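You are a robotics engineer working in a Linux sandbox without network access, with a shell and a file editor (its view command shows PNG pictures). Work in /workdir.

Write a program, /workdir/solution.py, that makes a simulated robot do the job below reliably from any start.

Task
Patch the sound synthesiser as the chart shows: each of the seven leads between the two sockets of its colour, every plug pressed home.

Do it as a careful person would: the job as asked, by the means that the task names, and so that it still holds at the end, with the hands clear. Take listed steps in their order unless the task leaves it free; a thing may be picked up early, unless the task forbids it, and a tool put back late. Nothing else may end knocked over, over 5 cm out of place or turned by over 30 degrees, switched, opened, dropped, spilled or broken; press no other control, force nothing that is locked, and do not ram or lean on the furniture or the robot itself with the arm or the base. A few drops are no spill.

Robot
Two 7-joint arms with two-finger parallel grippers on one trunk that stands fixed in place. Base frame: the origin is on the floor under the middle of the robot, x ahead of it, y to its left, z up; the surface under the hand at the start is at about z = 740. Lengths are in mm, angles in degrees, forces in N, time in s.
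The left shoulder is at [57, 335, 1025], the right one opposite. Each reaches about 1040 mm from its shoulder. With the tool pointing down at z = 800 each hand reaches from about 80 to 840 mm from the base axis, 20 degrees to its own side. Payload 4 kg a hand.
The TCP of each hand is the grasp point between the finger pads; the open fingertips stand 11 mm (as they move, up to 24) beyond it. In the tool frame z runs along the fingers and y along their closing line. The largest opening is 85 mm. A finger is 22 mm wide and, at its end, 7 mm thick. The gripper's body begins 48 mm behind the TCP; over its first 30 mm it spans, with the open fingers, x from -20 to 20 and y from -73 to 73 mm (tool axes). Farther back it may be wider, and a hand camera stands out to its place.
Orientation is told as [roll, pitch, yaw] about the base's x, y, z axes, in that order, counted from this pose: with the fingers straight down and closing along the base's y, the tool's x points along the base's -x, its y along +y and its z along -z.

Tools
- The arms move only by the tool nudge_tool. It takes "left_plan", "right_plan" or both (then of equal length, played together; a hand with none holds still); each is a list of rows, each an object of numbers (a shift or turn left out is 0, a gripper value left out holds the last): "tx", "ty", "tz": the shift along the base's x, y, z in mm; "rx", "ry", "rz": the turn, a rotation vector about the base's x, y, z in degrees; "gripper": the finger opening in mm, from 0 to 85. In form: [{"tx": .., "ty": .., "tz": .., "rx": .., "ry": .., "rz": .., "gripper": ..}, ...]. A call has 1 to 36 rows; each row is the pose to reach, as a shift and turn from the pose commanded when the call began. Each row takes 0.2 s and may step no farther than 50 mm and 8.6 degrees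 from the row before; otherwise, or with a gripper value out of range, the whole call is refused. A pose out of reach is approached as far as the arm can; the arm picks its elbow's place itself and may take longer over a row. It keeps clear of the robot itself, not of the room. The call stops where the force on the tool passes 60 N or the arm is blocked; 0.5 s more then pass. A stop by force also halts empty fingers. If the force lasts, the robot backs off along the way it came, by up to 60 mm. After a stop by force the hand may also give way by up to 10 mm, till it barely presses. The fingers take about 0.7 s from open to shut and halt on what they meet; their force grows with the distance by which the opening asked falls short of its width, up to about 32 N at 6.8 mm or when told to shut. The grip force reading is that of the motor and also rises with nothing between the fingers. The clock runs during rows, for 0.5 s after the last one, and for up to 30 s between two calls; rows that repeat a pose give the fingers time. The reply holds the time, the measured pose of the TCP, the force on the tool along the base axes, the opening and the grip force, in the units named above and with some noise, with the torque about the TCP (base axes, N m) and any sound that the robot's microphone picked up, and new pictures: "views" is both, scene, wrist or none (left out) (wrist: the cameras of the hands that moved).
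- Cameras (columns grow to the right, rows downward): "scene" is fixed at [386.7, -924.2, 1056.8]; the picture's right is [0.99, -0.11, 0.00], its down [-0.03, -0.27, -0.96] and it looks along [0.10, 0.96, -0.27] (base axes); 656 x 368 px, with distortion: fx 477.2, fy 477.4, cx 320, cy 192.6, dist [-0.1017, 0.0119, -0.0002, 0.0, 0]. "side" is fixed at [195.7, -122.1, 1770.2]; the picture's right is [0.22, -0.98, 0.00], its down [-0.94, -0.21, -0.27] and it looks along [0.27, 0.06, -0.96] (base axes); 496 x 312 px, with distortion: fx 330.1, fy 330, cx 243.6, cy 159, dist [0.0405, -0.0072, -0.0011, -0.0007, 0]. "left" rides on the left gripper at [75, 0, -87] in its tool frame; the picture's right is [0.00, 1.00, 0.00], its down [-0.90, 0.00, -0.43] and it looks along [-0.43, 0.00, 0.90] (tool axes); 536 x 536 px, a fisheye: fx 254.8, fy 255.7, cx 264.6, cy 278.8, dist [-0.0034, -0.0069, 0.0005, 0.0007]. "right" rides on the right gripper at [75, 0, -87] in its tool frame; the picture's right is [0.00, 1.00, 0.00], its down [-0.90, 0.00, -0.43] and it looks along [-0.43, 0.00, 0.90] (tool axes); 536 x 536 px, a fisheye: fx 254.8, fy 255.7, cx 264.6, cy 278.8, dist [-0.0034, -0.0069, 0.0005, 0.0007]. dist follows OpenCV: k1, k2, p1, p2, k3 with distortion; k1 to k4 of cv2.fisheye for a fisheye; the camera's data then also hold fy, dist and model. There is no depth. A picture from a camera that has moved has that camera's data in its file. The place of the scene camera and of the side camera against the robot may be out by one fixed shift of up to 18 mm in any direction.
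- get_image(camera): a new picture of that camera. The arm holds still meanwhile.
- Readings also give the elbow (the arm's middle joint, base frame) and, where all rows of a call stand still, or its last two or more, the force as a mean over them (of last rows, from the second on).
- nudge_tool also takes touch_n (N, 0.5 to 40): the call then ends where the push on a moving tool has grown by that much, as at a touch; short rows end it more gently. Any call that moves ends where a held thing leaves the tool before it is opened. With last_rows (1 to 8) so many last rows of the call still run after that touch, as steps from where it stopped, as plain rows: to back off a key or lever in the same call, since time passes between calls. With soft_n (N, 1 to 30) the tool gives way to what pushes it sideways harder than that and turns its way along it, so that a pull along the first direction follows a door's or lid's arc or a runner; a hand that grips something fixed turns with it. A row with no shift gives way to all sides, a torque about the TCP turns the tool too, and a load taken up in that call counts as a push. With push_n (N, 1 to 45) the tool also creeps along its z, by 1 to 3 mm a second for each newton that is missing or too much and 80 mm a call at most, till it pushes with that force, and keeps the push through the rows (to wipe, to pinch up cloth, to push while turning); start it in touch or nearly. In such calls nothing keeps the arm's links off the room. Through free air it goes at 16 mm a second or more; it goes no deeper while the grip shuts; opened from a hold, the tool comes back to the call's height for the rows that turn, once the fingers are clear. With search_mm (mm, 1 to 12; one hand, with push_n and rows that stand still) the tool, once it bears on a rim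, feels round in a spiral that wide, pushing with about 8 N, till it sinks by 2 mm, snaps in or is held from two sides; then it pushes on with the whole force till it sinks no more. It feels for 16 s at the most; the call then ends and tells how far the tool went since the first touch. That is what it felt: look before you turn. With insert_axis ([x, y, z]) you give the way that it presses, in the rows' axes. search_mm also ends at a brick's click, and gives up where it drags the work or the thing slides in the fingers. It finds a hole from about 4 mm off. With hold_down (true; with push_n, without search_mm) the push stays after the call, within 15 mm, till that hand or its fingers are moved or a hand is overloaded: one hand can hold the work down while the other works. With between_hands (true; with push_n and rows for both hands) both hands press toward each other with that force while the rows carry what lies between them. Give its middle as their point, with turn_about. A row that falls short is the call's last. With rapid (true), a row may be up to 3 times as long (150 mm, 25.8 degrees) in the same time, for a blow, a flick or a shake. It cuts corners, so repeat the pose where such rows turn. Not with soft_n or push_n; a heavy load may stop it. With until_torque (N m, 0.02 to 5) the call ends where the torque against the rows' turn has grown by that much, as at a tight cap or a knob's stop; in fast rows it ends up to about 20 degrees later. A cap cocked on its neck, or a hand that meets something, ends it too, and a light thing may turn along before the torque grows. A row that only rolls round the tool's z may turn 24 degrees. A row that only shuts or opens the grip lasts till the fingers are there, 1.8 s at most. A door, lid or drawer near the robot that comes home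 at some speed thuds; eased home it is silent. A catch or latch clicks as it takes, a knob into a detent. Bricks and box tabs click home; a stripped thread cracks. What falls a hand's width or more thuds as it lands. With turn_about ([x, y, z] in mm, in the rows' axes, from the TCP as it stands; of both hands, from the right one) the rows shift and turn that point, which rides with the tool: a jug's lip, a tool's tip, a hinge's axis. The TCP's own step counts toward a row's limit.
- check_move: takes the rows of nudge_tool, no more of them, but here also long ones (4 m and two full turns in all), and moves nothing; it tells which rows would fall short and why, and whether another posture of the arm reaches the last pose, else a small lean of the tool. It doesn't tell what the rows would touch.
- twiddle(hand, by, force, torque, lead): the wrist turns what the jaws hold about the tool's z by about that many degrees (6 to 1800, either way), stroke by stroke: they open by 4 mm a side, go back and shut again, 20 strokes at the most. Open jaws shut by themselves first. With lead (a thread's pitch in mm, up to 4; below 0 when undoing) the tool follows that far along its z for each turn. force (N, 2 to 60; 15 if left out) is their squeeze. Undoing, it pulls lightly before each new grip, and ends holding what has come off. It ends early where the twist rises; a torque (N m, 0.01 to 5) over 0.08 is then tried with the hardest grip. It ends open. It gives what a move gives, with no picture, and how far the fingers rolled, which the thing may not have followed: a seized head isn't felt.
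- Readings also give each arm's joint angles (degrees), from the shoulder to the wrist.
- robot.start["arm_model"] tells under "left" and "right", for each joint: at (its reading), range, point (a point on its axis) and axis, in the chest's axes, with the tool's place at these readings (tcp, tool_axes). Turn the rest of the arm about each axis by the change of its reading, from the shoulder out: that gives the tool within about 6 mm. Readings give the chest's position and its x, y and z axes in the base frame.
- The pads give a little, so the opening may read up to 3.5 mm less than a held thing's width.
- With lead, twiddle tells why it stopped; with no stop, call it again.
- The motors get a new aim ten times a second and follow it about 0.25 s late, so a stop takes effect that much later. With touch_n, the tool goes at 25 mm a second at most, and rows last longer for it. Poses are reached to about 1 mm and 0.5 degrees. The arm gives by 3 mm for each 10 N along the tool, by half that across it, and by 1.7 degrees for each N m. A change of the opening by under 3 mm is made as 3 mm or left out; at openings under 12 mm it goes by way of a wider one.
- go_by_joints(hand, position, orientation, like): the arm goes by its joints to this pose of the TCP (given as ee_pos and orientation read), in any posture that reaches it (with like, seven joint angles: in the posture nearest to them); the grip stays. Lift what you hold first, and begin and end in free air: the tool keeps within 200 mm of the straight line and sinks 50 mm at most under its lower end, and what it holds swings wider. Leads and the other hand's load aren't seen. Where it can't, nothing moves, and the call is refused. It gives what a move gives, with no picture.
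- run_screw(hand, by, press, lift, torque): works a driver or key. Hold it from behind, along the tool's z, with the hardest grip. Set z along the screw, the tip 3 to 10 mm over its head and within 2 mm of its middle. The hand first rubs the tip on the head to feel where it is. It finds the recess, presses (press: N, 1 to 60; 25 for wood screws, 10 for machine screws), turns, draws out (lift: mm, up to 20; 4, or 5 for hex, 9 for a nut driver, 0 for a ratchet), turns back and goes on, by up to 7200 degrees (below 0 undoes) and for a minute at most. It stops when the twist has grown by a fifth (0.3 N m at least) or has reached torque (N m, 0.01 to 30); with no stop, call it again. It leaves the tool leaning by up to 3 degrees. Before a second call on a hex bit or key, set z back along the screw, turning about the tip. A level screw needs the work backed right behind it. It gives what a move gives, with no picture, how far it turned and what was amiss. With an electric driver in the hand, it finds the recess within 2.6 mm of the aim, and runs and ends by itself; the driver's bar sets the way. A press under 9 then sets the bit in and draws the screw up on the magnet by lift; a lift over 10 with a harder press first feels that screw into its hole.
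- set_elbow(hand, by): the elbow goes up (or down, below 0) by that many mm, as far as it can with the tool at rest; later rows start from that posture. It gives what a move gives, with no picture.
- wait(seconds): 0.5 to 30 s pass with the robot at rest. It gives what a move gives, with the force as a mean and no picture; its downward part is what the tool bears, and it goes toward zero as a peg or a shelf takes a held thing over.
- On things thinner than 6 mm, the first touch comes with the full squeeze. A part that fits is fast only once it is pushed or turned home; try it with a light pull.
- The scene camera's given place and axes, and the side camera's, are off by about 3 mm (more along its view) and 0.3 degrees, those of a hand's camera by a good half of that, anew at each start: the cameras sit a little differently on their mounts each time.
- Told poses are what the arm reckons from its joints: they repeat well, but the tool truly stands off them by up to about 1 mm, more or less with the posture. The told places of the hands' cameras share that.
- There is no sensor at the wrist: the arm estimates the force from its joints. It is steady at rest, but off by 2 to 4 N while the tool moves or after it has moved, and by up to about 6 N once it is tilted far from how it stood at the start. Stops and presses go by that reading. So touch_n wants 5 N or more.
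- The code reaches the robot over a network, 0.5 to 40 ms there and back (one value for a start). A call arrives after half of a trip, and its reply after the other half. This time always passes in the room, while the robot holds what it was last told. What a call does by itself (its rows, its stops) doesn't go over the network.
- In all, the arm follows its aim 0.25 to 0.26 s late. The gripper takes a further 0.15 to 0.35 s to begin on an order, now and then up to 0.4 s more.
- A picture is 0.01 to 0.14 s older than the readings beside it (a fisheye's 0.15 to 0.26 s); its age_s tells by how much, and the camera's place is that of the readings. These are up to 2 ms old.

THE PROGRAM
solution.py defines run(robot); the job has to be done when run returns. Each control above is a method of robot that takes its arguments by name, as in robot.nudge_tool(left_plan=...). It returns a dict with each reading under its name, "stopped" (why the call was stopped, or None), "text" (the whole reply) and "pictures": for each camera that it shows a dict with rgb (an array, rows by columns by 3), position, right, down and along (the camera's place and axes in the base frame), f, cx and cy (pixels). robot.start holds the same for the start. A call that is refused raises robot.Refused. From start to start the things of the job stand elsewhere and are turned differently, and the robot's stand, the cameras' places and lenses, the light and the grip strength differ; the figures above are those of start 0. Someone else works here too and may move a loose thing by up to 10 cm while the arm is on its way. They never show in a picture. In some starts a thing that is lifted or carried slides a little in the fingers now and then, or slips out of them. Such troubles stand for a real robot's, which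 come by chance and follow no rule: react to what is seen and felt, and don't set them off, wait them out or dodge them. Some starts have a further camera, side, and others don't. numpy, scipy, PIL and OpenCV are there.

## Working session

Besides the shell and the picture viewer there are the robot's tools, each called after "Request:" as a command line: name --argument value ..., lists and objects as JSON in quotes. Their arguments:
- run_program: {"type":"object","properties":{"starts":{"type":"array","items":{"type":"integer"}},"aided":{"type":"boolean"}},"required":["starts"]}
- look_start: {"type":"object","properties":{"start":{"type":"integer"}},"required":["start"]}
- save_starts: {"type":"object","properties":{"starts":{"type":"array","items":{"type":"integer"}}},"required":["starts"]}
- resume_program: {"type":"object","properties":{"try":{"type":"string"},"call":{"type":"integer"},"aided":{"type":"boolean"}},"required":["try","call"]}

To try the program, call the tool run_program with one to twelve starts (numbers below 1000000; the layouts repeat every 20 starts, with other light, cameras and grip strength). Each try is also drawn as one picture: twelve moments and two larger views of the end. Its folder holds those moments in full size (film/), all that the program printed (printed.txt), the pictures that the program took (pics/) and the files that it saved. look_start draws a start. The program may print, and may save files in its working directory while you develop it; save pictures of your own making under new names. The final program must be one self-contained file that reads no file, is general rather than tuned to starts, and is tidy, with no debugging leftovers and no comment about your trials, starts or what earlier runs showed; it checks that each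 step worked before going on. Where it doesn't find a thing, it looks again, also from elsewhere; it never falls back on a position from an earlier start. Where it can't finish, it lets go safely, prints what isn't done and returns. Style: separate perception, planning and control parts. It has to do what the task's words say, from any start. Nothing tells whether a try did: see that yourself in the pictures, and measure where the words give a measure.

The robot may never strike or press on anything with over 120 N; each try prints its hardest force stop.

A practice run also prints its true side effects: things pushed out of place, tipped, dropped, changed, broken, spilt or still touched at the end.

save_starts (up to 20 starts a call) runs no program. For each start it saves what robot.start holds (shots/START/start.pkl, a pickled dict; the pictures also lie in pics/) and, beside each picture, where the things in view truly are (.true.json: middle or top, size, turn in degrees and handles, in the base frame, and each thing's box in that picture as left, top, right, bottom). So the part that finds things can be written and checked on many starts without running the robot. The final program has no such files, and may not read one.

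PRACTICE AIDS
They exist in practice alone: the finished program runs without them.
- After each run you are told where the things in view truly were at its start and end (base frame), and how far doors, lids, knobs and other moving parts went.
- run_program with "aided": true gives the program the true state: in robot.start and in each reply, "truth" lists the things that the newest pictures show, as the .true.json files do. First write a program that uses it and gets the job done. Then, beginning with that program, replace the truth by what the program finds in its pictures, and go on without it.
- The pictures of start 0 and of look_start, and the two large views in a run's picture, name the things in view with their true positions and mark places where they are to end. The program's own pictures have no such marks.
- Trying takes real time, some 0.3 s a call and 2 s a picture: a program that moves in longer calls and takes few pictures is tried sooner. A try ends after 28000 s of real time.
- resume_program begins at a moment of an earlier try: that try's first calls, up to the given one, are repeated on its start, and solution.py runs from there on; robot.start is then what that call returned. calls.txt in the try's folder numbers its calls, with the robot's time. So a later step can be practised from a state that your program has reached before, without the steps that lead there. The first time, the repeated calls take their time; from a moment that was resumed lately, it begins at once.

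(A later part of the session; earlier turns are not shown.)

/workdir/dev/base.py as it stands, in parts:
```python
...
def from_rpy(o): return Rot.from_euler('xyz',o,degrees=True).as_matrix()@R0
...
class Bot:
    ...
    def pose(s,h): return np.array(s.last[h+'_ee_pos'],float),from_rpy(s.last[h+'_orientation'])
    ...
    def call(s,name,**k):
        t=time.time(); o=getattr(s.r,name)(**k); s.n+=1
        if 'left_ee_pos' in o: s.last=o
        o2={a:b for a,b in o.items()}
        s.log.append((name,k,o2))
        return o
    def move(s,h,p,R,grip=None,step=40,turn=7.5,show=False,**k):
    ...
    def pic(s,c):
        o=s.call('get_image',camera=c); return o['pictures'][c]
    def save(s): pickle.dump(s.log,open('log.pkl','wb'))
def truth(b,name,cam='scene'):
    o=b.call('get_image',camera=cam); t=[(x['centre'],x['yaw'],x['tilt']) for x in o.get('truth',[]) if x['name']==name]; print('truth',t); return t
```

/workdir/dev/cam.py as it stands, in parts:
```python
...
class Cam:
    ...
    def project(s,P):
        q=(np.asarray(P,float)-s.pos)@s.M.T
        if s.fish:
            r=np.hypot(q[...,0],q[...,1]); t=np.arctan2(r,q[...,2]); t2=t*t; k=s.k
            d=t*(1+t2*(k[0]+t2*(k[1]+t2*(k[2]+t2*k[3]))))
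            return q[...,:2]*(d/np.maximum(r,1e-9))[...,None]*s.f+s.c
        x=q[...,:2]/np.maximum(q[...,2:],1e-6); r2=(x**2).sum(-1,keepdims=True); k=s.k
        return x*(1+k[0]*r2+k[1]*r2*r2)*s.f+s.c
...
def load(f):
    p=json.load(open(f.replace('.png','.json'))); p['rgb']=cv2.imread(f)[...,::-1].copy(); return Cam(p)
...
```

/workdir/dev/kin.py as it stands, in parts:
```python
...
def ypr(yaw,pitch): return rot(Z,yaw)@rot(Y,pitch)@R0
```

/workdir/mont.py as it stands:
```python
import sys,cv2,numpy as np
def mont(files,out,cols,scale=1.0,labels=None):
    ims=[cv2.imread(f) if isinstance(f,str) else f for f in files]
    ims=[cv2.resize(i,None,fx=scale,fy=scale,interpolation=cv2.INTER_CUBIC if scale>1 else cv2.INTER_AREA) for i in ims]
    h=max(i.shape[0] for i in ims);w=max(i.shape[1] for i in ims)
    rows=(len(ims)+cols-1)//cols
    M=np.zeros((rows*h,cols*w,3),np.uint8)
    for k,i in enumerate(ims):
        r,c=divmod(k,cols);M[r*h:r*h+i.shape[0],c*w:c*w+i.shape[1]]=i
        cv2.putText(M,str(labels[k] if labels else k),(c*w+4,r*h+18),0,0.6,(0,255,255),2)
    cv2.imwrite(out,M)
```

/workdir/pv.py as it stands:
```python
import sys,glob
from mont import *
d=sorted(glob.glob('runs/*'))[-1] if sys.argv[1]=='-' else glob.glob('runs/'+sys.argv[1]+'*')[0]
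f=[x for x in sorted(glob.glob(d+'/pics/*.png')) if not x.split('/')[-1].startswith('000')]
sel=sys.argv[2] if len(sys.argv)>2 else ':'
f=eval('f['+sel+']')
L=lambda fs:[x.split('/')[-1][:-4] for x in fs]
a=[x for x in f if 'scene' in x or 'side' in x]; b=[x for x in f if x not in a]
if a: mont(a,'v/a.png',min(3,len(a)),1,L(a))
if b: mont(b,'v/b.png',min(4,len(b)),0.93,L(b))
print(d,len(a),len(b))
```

View /workdir/v/a.png

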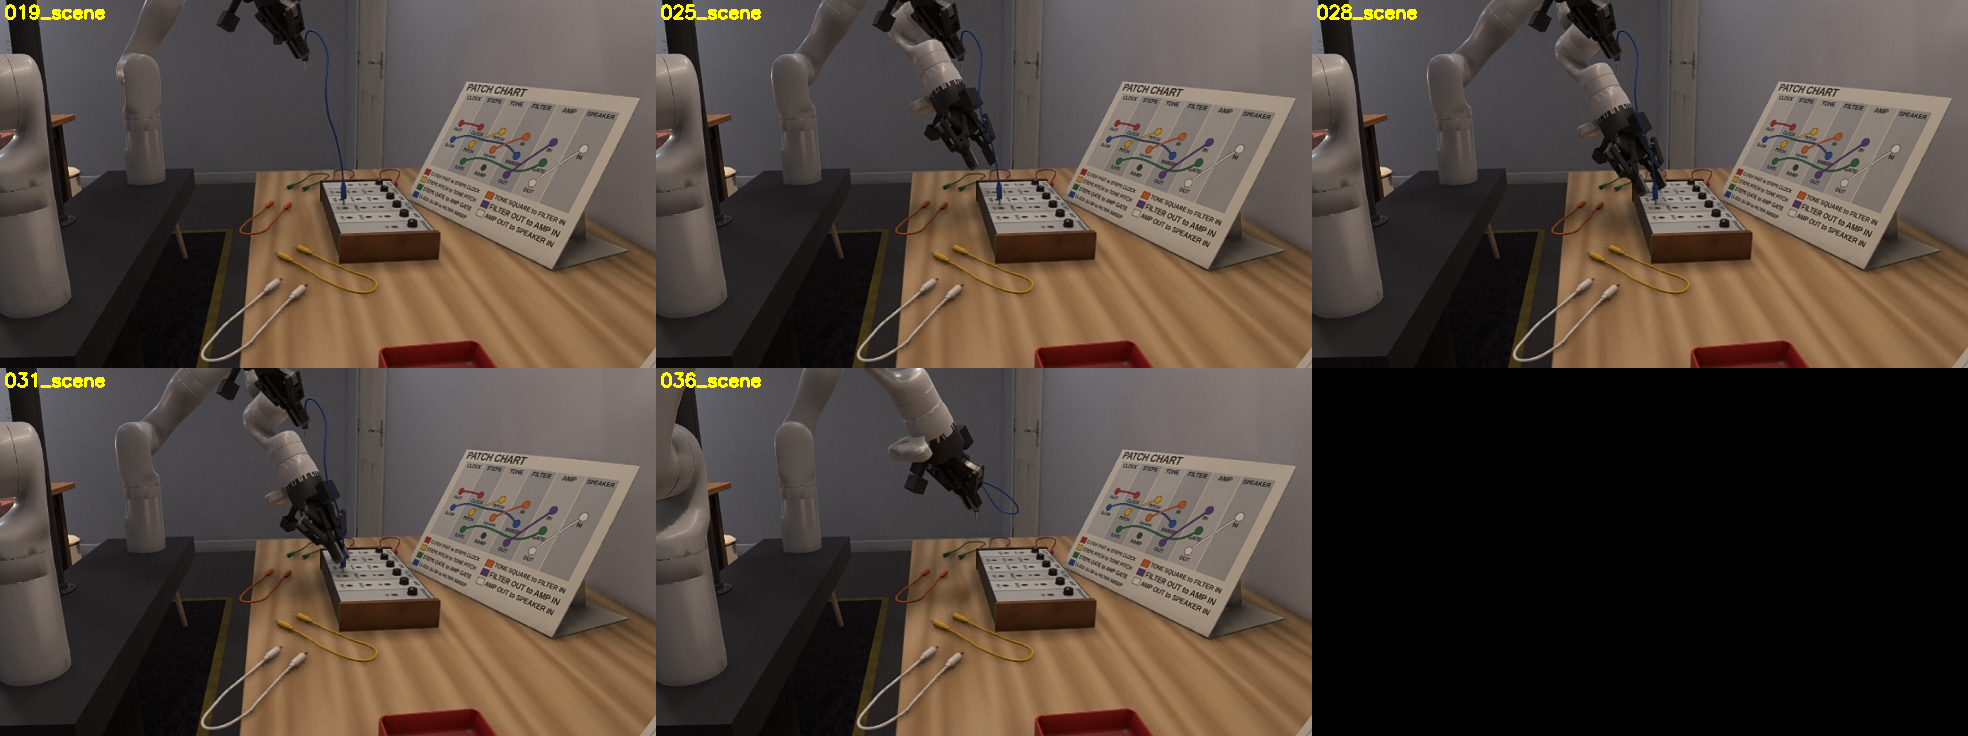

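View /workdir/v/b.png

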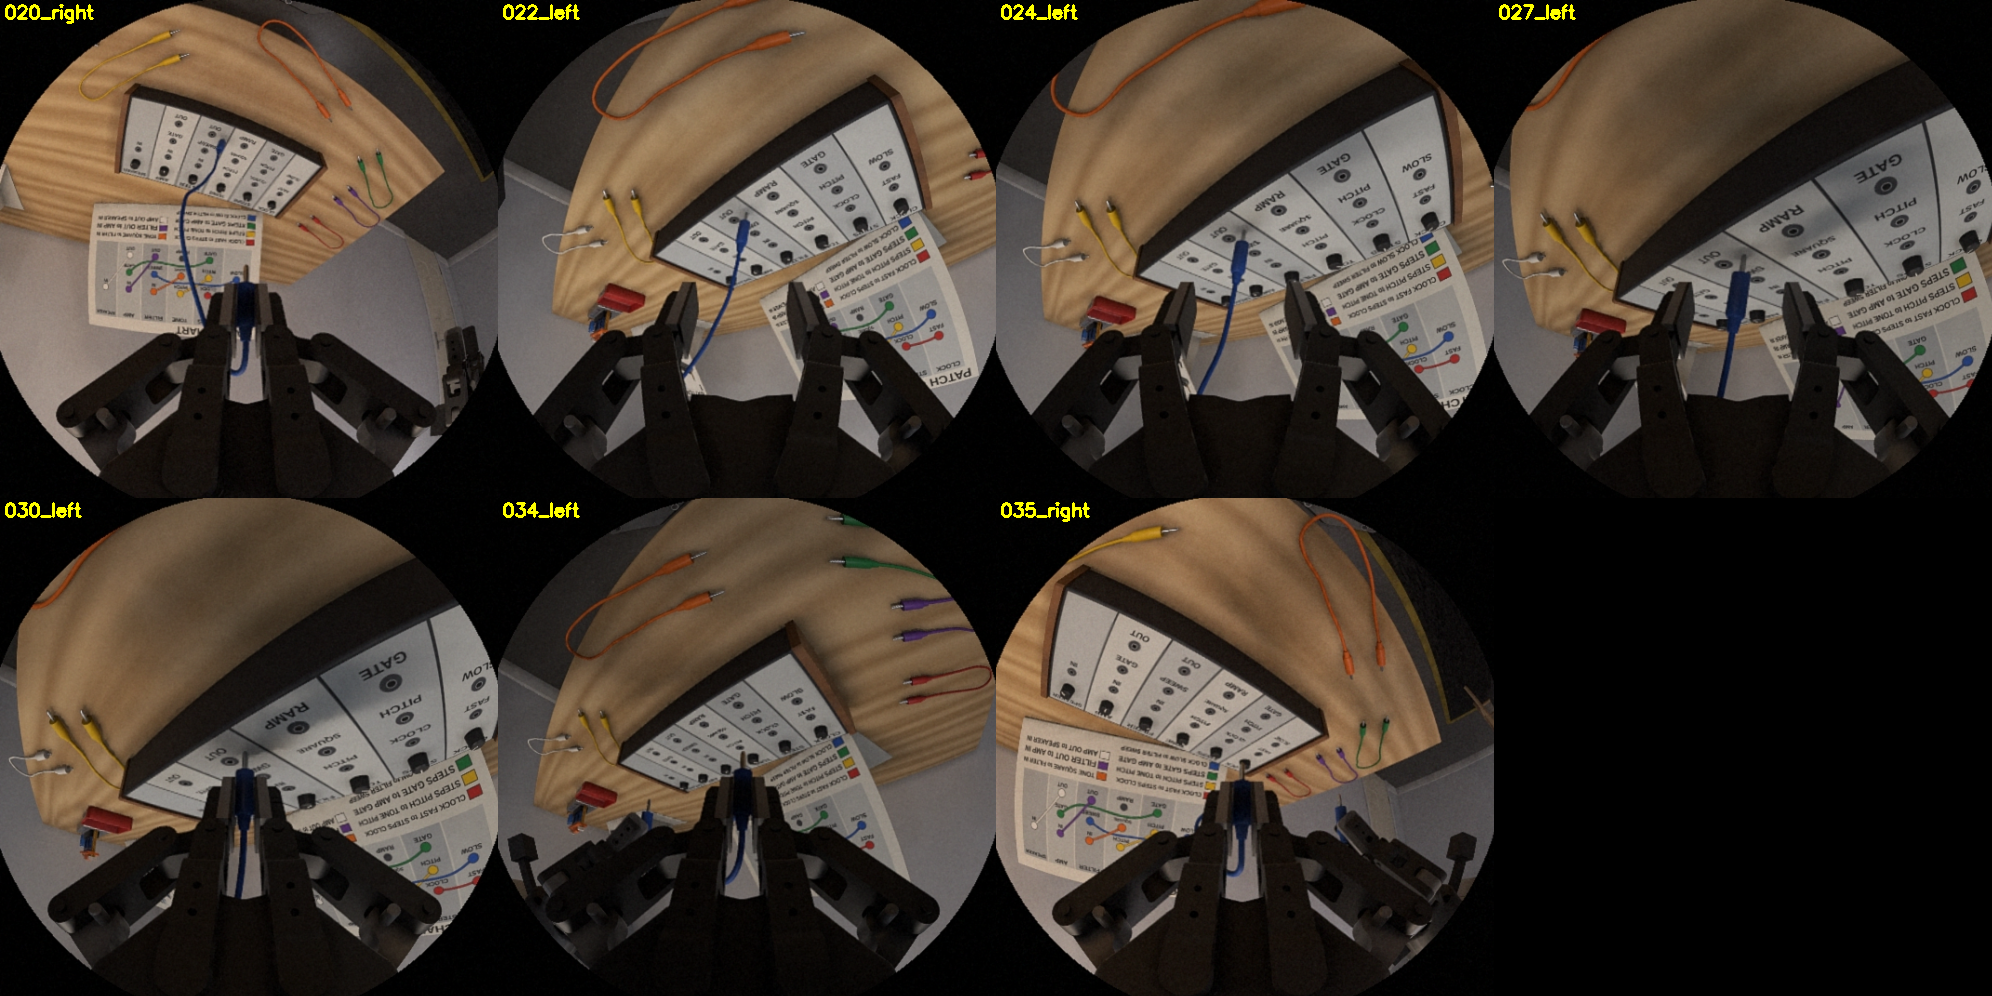

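```bash
cd /workdir; cat > dev/e4.py <<'E'
def brief(o,h):
    print('   ',o['time'],o[h+'_ee_pos'],o[h+'_orientation'],o[h+'_contact_force'],o[h+'_width'],o['stopped'],{k:v for k,v in o.items() if not k.startswith(('left_','right_','chest','text','truth','pictures','time','stopped','right joints','left joints'))})
def run(robot):
    b=Bot(robot)
    try:
        pl,Rl=b.pose('left'); tl=Rl.T@(np.array([480,61,888])-pl)
        pr,Rr=b.pose('right'); tr=Rr.T@(np.array([483,-59,888])-pr); print(tl,tr)
        S=np.array([566.5,64.5,785]); R=ypr(-15,-35)
        b.move('right',[530,-120,900],ypr(30,-35))
        b.move('left',S+[0,0,8]-R@tl,R); b.pic('left'); truth(b,'blue plug')
        o=b.move('left',S+[0,0,-6]-R@tl,R,step=2,touch_n=5); brief(o,'left'); b.pic('left')
        o=b.call('nudge_tool',left_plan=[{}]*3,push_n=20,search_mm=4,insert_axis=[0,0,-1]); brief(o,'left'); print(o['text'][:300]); b.pic('left'); b.pic('right'); truth(b,'blue plug')
    finally: b.save()
E
cat dev/base.py dev/kin.py dev/e4.py > solution.py; tail -3 runs/004_start0/calls.txt
```

```text
30 29.0 s get_image
31 29.1 s get_image
32 29.1 s get_image
```

Request:
resume_program --try "004_start0" --call 32 --aided true

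```text
start 0: the program ran to its end; ended at 45 s after 10 calls; force stops 0; side effects: blue patch a is still touched; blue patch b is still touched; picture: runs/005_start0/film.png
truly, at the start (base frame, mm): red patch lead middle [713.0, 309.0, 742.0]; red plug middle [663.0, 217.0, 746.0], turned 163.0 degrees; red plug middle [703.0, 205.0, 746.0], turned -17.0 degrees; yellow patch lead middle [485.0, -284.0, 742.0]; yellow plug middle [406.0, -216.0, 746.0], turned -142.0 degrees; yellow plug middle [439.0, -191.0, 746.0], turned -142.0 degrees; green patch lead middle [504.0, 291.0, 742.0]; green plug middle [437.0, 211.0, 746.0], turned -28.0 degrees; green plug middle [474.0, 191.0, 746.0], turned -29.0 degrees; blue patch lead middle [586.0, -404.0, 742.0]; blue plug middle [597.0, -300.0, 746.0], turned -18.0 degrees; blue plug middle [637.0, -313.0, 746.0], turned -18.0 degrees; orange patch lead middle [368.0, -31.0, 742.0]; orange plug middle [386.0, 72.0, 746.0], turned -22.0 degrees; orange plug middle [425.0, 56.0, 746.0], turned -22.0 degrees; purple patch lead middle [587.0, 324.0, 742.0]
truly, at the end (base frame, mm): red patch lead middle [713.0, 309.0, 742.0]; red plug middle [663.0, 217.0, 746.0], turned 163.0 degrees; red plug middle [703.0, 205.0, 746.0], turned -17.0 degrees; yellow patch lead middle [485.0, -284.0, 742.0]; yellow plug middle [406.0, -216.0, 746.0], turned -142.0 degrees; yellow plug middle [439.0, -191.0, 746.0], turned -142.0 degrees; green patch lead middle [504.0, 291.0, 742.0]; green plug middle [437.0, 211.0, 746.0], turned -28.0 degrees; green plug middle [474.0, 191.0, 746.0], turned -29.0 degrees; blue patch lead middle [587.0, -39.0, 861.0]; blue plug middle [545.0, -110.0, 882.0], turned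 32.0 degrees; blue plug middle [563.0, 68.0, 795.0], turned 176.0 degrees; orange patch lead middle [368.0, -31.0, 742.0]; orange plug middle [386.0, 72.0, 746.0], turned -22.0 degrees; orange plug middle [425.0, 56.0, 746.0], turned -22.0 degrees; purple patch lead middle [587.0, 324.0, 742.0]
[12.86078647 -0.36917108 41.47763113] [10.07604874  0.2616904  44.53588171]
1 t 30.5 right pos [ 530.4 -119.9  900. ] err [0.4 0.1 0. ] 0.4 F [-2.2, -1.0, -0.7] w 11.2 31.9 J [13.7, 23.2, -9.1, 122.8, 80.7, -1.8, 108.2] 
2 t 32.3 left pos [553.6  69.  833.7] err [-0.2  0.7 -0.7] 0.3 F [0.1, 1.1, -0.4] w 11.2 31.9 J [4.6, 44.5, -42.9, 116.4, 107.2, 38.3, 68.0] 
truth [([545.0, -110.0, 882.0], 31.0, 0), ([567.0, 65.0, 812.0], 173.0, 2)]
5 t 33.9 left pos [553.8  69.  830.4] err [ 0.   0.7 10. ] 0.2 F [0.3, 2.4, 0.2] w 11.2 32.2 J [4.7, 44.9, -42.8, 116.4, 107.7, 38.3, 67.5] stopped in row 5 (left hand): the force on the tool changed by as much as was asked; the commanded pose now lies on the row's line, as far along as the tool got
    33.9 [553.8, 69.0, 830.4] [0.1, -35.1, -14.9] [0.3, 2.4, 0.2] 11.2 stopped in row 5 (left hand): the force on the tool changed by as much as was asked; the commanded pose now lies on the row's line, as far along as the tool got {}
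    44.7 [548.8, 72.4, 813.9] [-0.4, -40.8, -15.3] [-1.1, 2.7, 0.2] 10.8 stopped in row 3 (left hand): it sank and bears again, or is held from two sides; the commanded pose is now the measured one {'the left tool went since the first touch': [-5.2, 3.3, -16.5], 'heard': 'snap'}
time: 44.7
left_ee_pos: [548.8, 72.4, 813.9]
left_orientation: [-0.4, -40.8, -15.3]
left_contact_force: [-1.1, 2.7, 0.2]
left_mean force: [-1.07, 1.4, 8.57]
left_moment: [-0.45, -0.02, -0.33]
left_width: 10.8
left_grasp_force: 31.9
left_joint angles: [4.1, 49.8, -44.0, 122.8, 126.3, 47.4, 51.1]
left
truth [([545.0, -110.0, 882.0], 32.0, 1), ([563.0, 68.0, 795.0], 176.0, 0)]
```

```bash
cd /workdir; python3 pv.py -
```

```text
runs/005_start0 3 4
```

View /workdir/v/b.png

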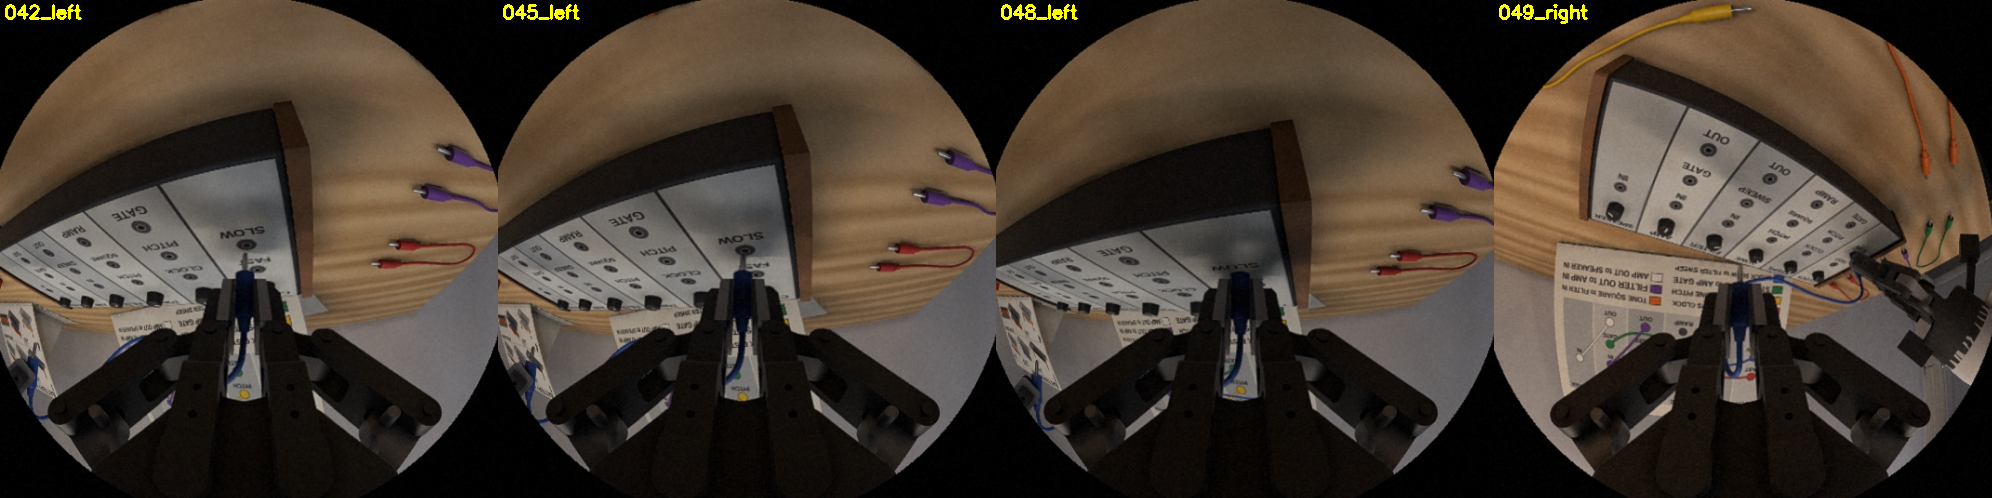

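```bash
cd /workdir; cat > t.py <<'E'
import sys; sys.path.insert(0,'dev')
exec(open('dev/base.py').read())
from cam import *; from mont import mont
ims=[]
for i in range(10):
    s=pickle.load(open(f'shots/{i}/start.pkl','rb'))
    for h in ('left','right'):
        c=Cam(s['pictures'][h]); p=np.array(s[h+'_ee_pos']);R=from_rpy(s[h+'_orientation'])
        if i<3: print(h,np.round(R.T@(c.pos-p),2),np.round(c.M@R,3).tolist(),c.f,c.c,c.k)
        im=np.clip((c.rgb/255.)**0.6*255,0,255).astype(np.uint8)[...,::-1]
        big=cv2.resize(im,None,fx=4,fy=4,interpolation=cv2.INTER_CUBIC)
        for sy in (-1,1):
            for P in ([11,42.5,11],[11,49.5,11],[-11,42.5,11]):
                uv=c.project(p+R@(np.array(P)*[1,sy,1])); cv2.circle(big,tuple(np.round((uv+.5)*4-.5).astype(int)),2,(0,0,255),-1)
        ims.append(np.hstack([big[305*4:365*4,150*4:200*4],big[305*4:365*4,332*4:382*4]]))
mont(ims,'v/a.png',5)
E
python3 t.py
```

```text
left [ 75.1    0.63 -87.2 ] [[0.001, 1.0, 0.0], [-0.902, 0.001, -0.431], [-0.431, 0.0, 0.902]] [254.8 255.7] [264.6 278.8] [-0.0034 -0.0069  0.0005  0.0007]
right [ 74.5   -0.42 -87.4 ] [[0.0, 1.0, -0.001], [-0.902, 0.0, -0.431], [-0.431, 0.001, 0.902]] [254.8 255.7] [264.6 278.8] [-0.0034 -0.0069  0.0005  0.0007]
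left [ 74.9    0.22 -87.6 ] [[0.001, 1.0, 0.002], [-0.903, 0.002, -0.43], [-0.43, -0.001, 0.903]] [254.8 255.7] [264.6 278.8] [-0.0034 -0.0069  0.0005  0.0007]
right [ 75.25  -0.42 -87.13] [[0.001, 1.0, 0.001], [-0.903, 0.001, -0.43], [-0.43, -0.001, 0.903]] [254.8 255.7] [264.6 278.8] [-0.0034 -0.0069  0.0005  0.0007]
left [ 7.585e+01  3.000e-02 -8.733e+01] [[0.001, 1.0, -0.0], [-0.902, 0.001, -0.431], [-0.431, 0.0, 0.902]] [254.8 255.7] [264.6 278.8] [-0.0034 -0.0069  0.0005  0.0007]
right [ 74.45  -0.2  -87.73] [[0.001, 1.0, -0.001], [-0.902, 0.0, -0.431], [-0.431, 0.002, 0.902]] [254.8 255.7] [264.6 278.8] [-0.0034 -0.0069  0.0005  0.0007]
```

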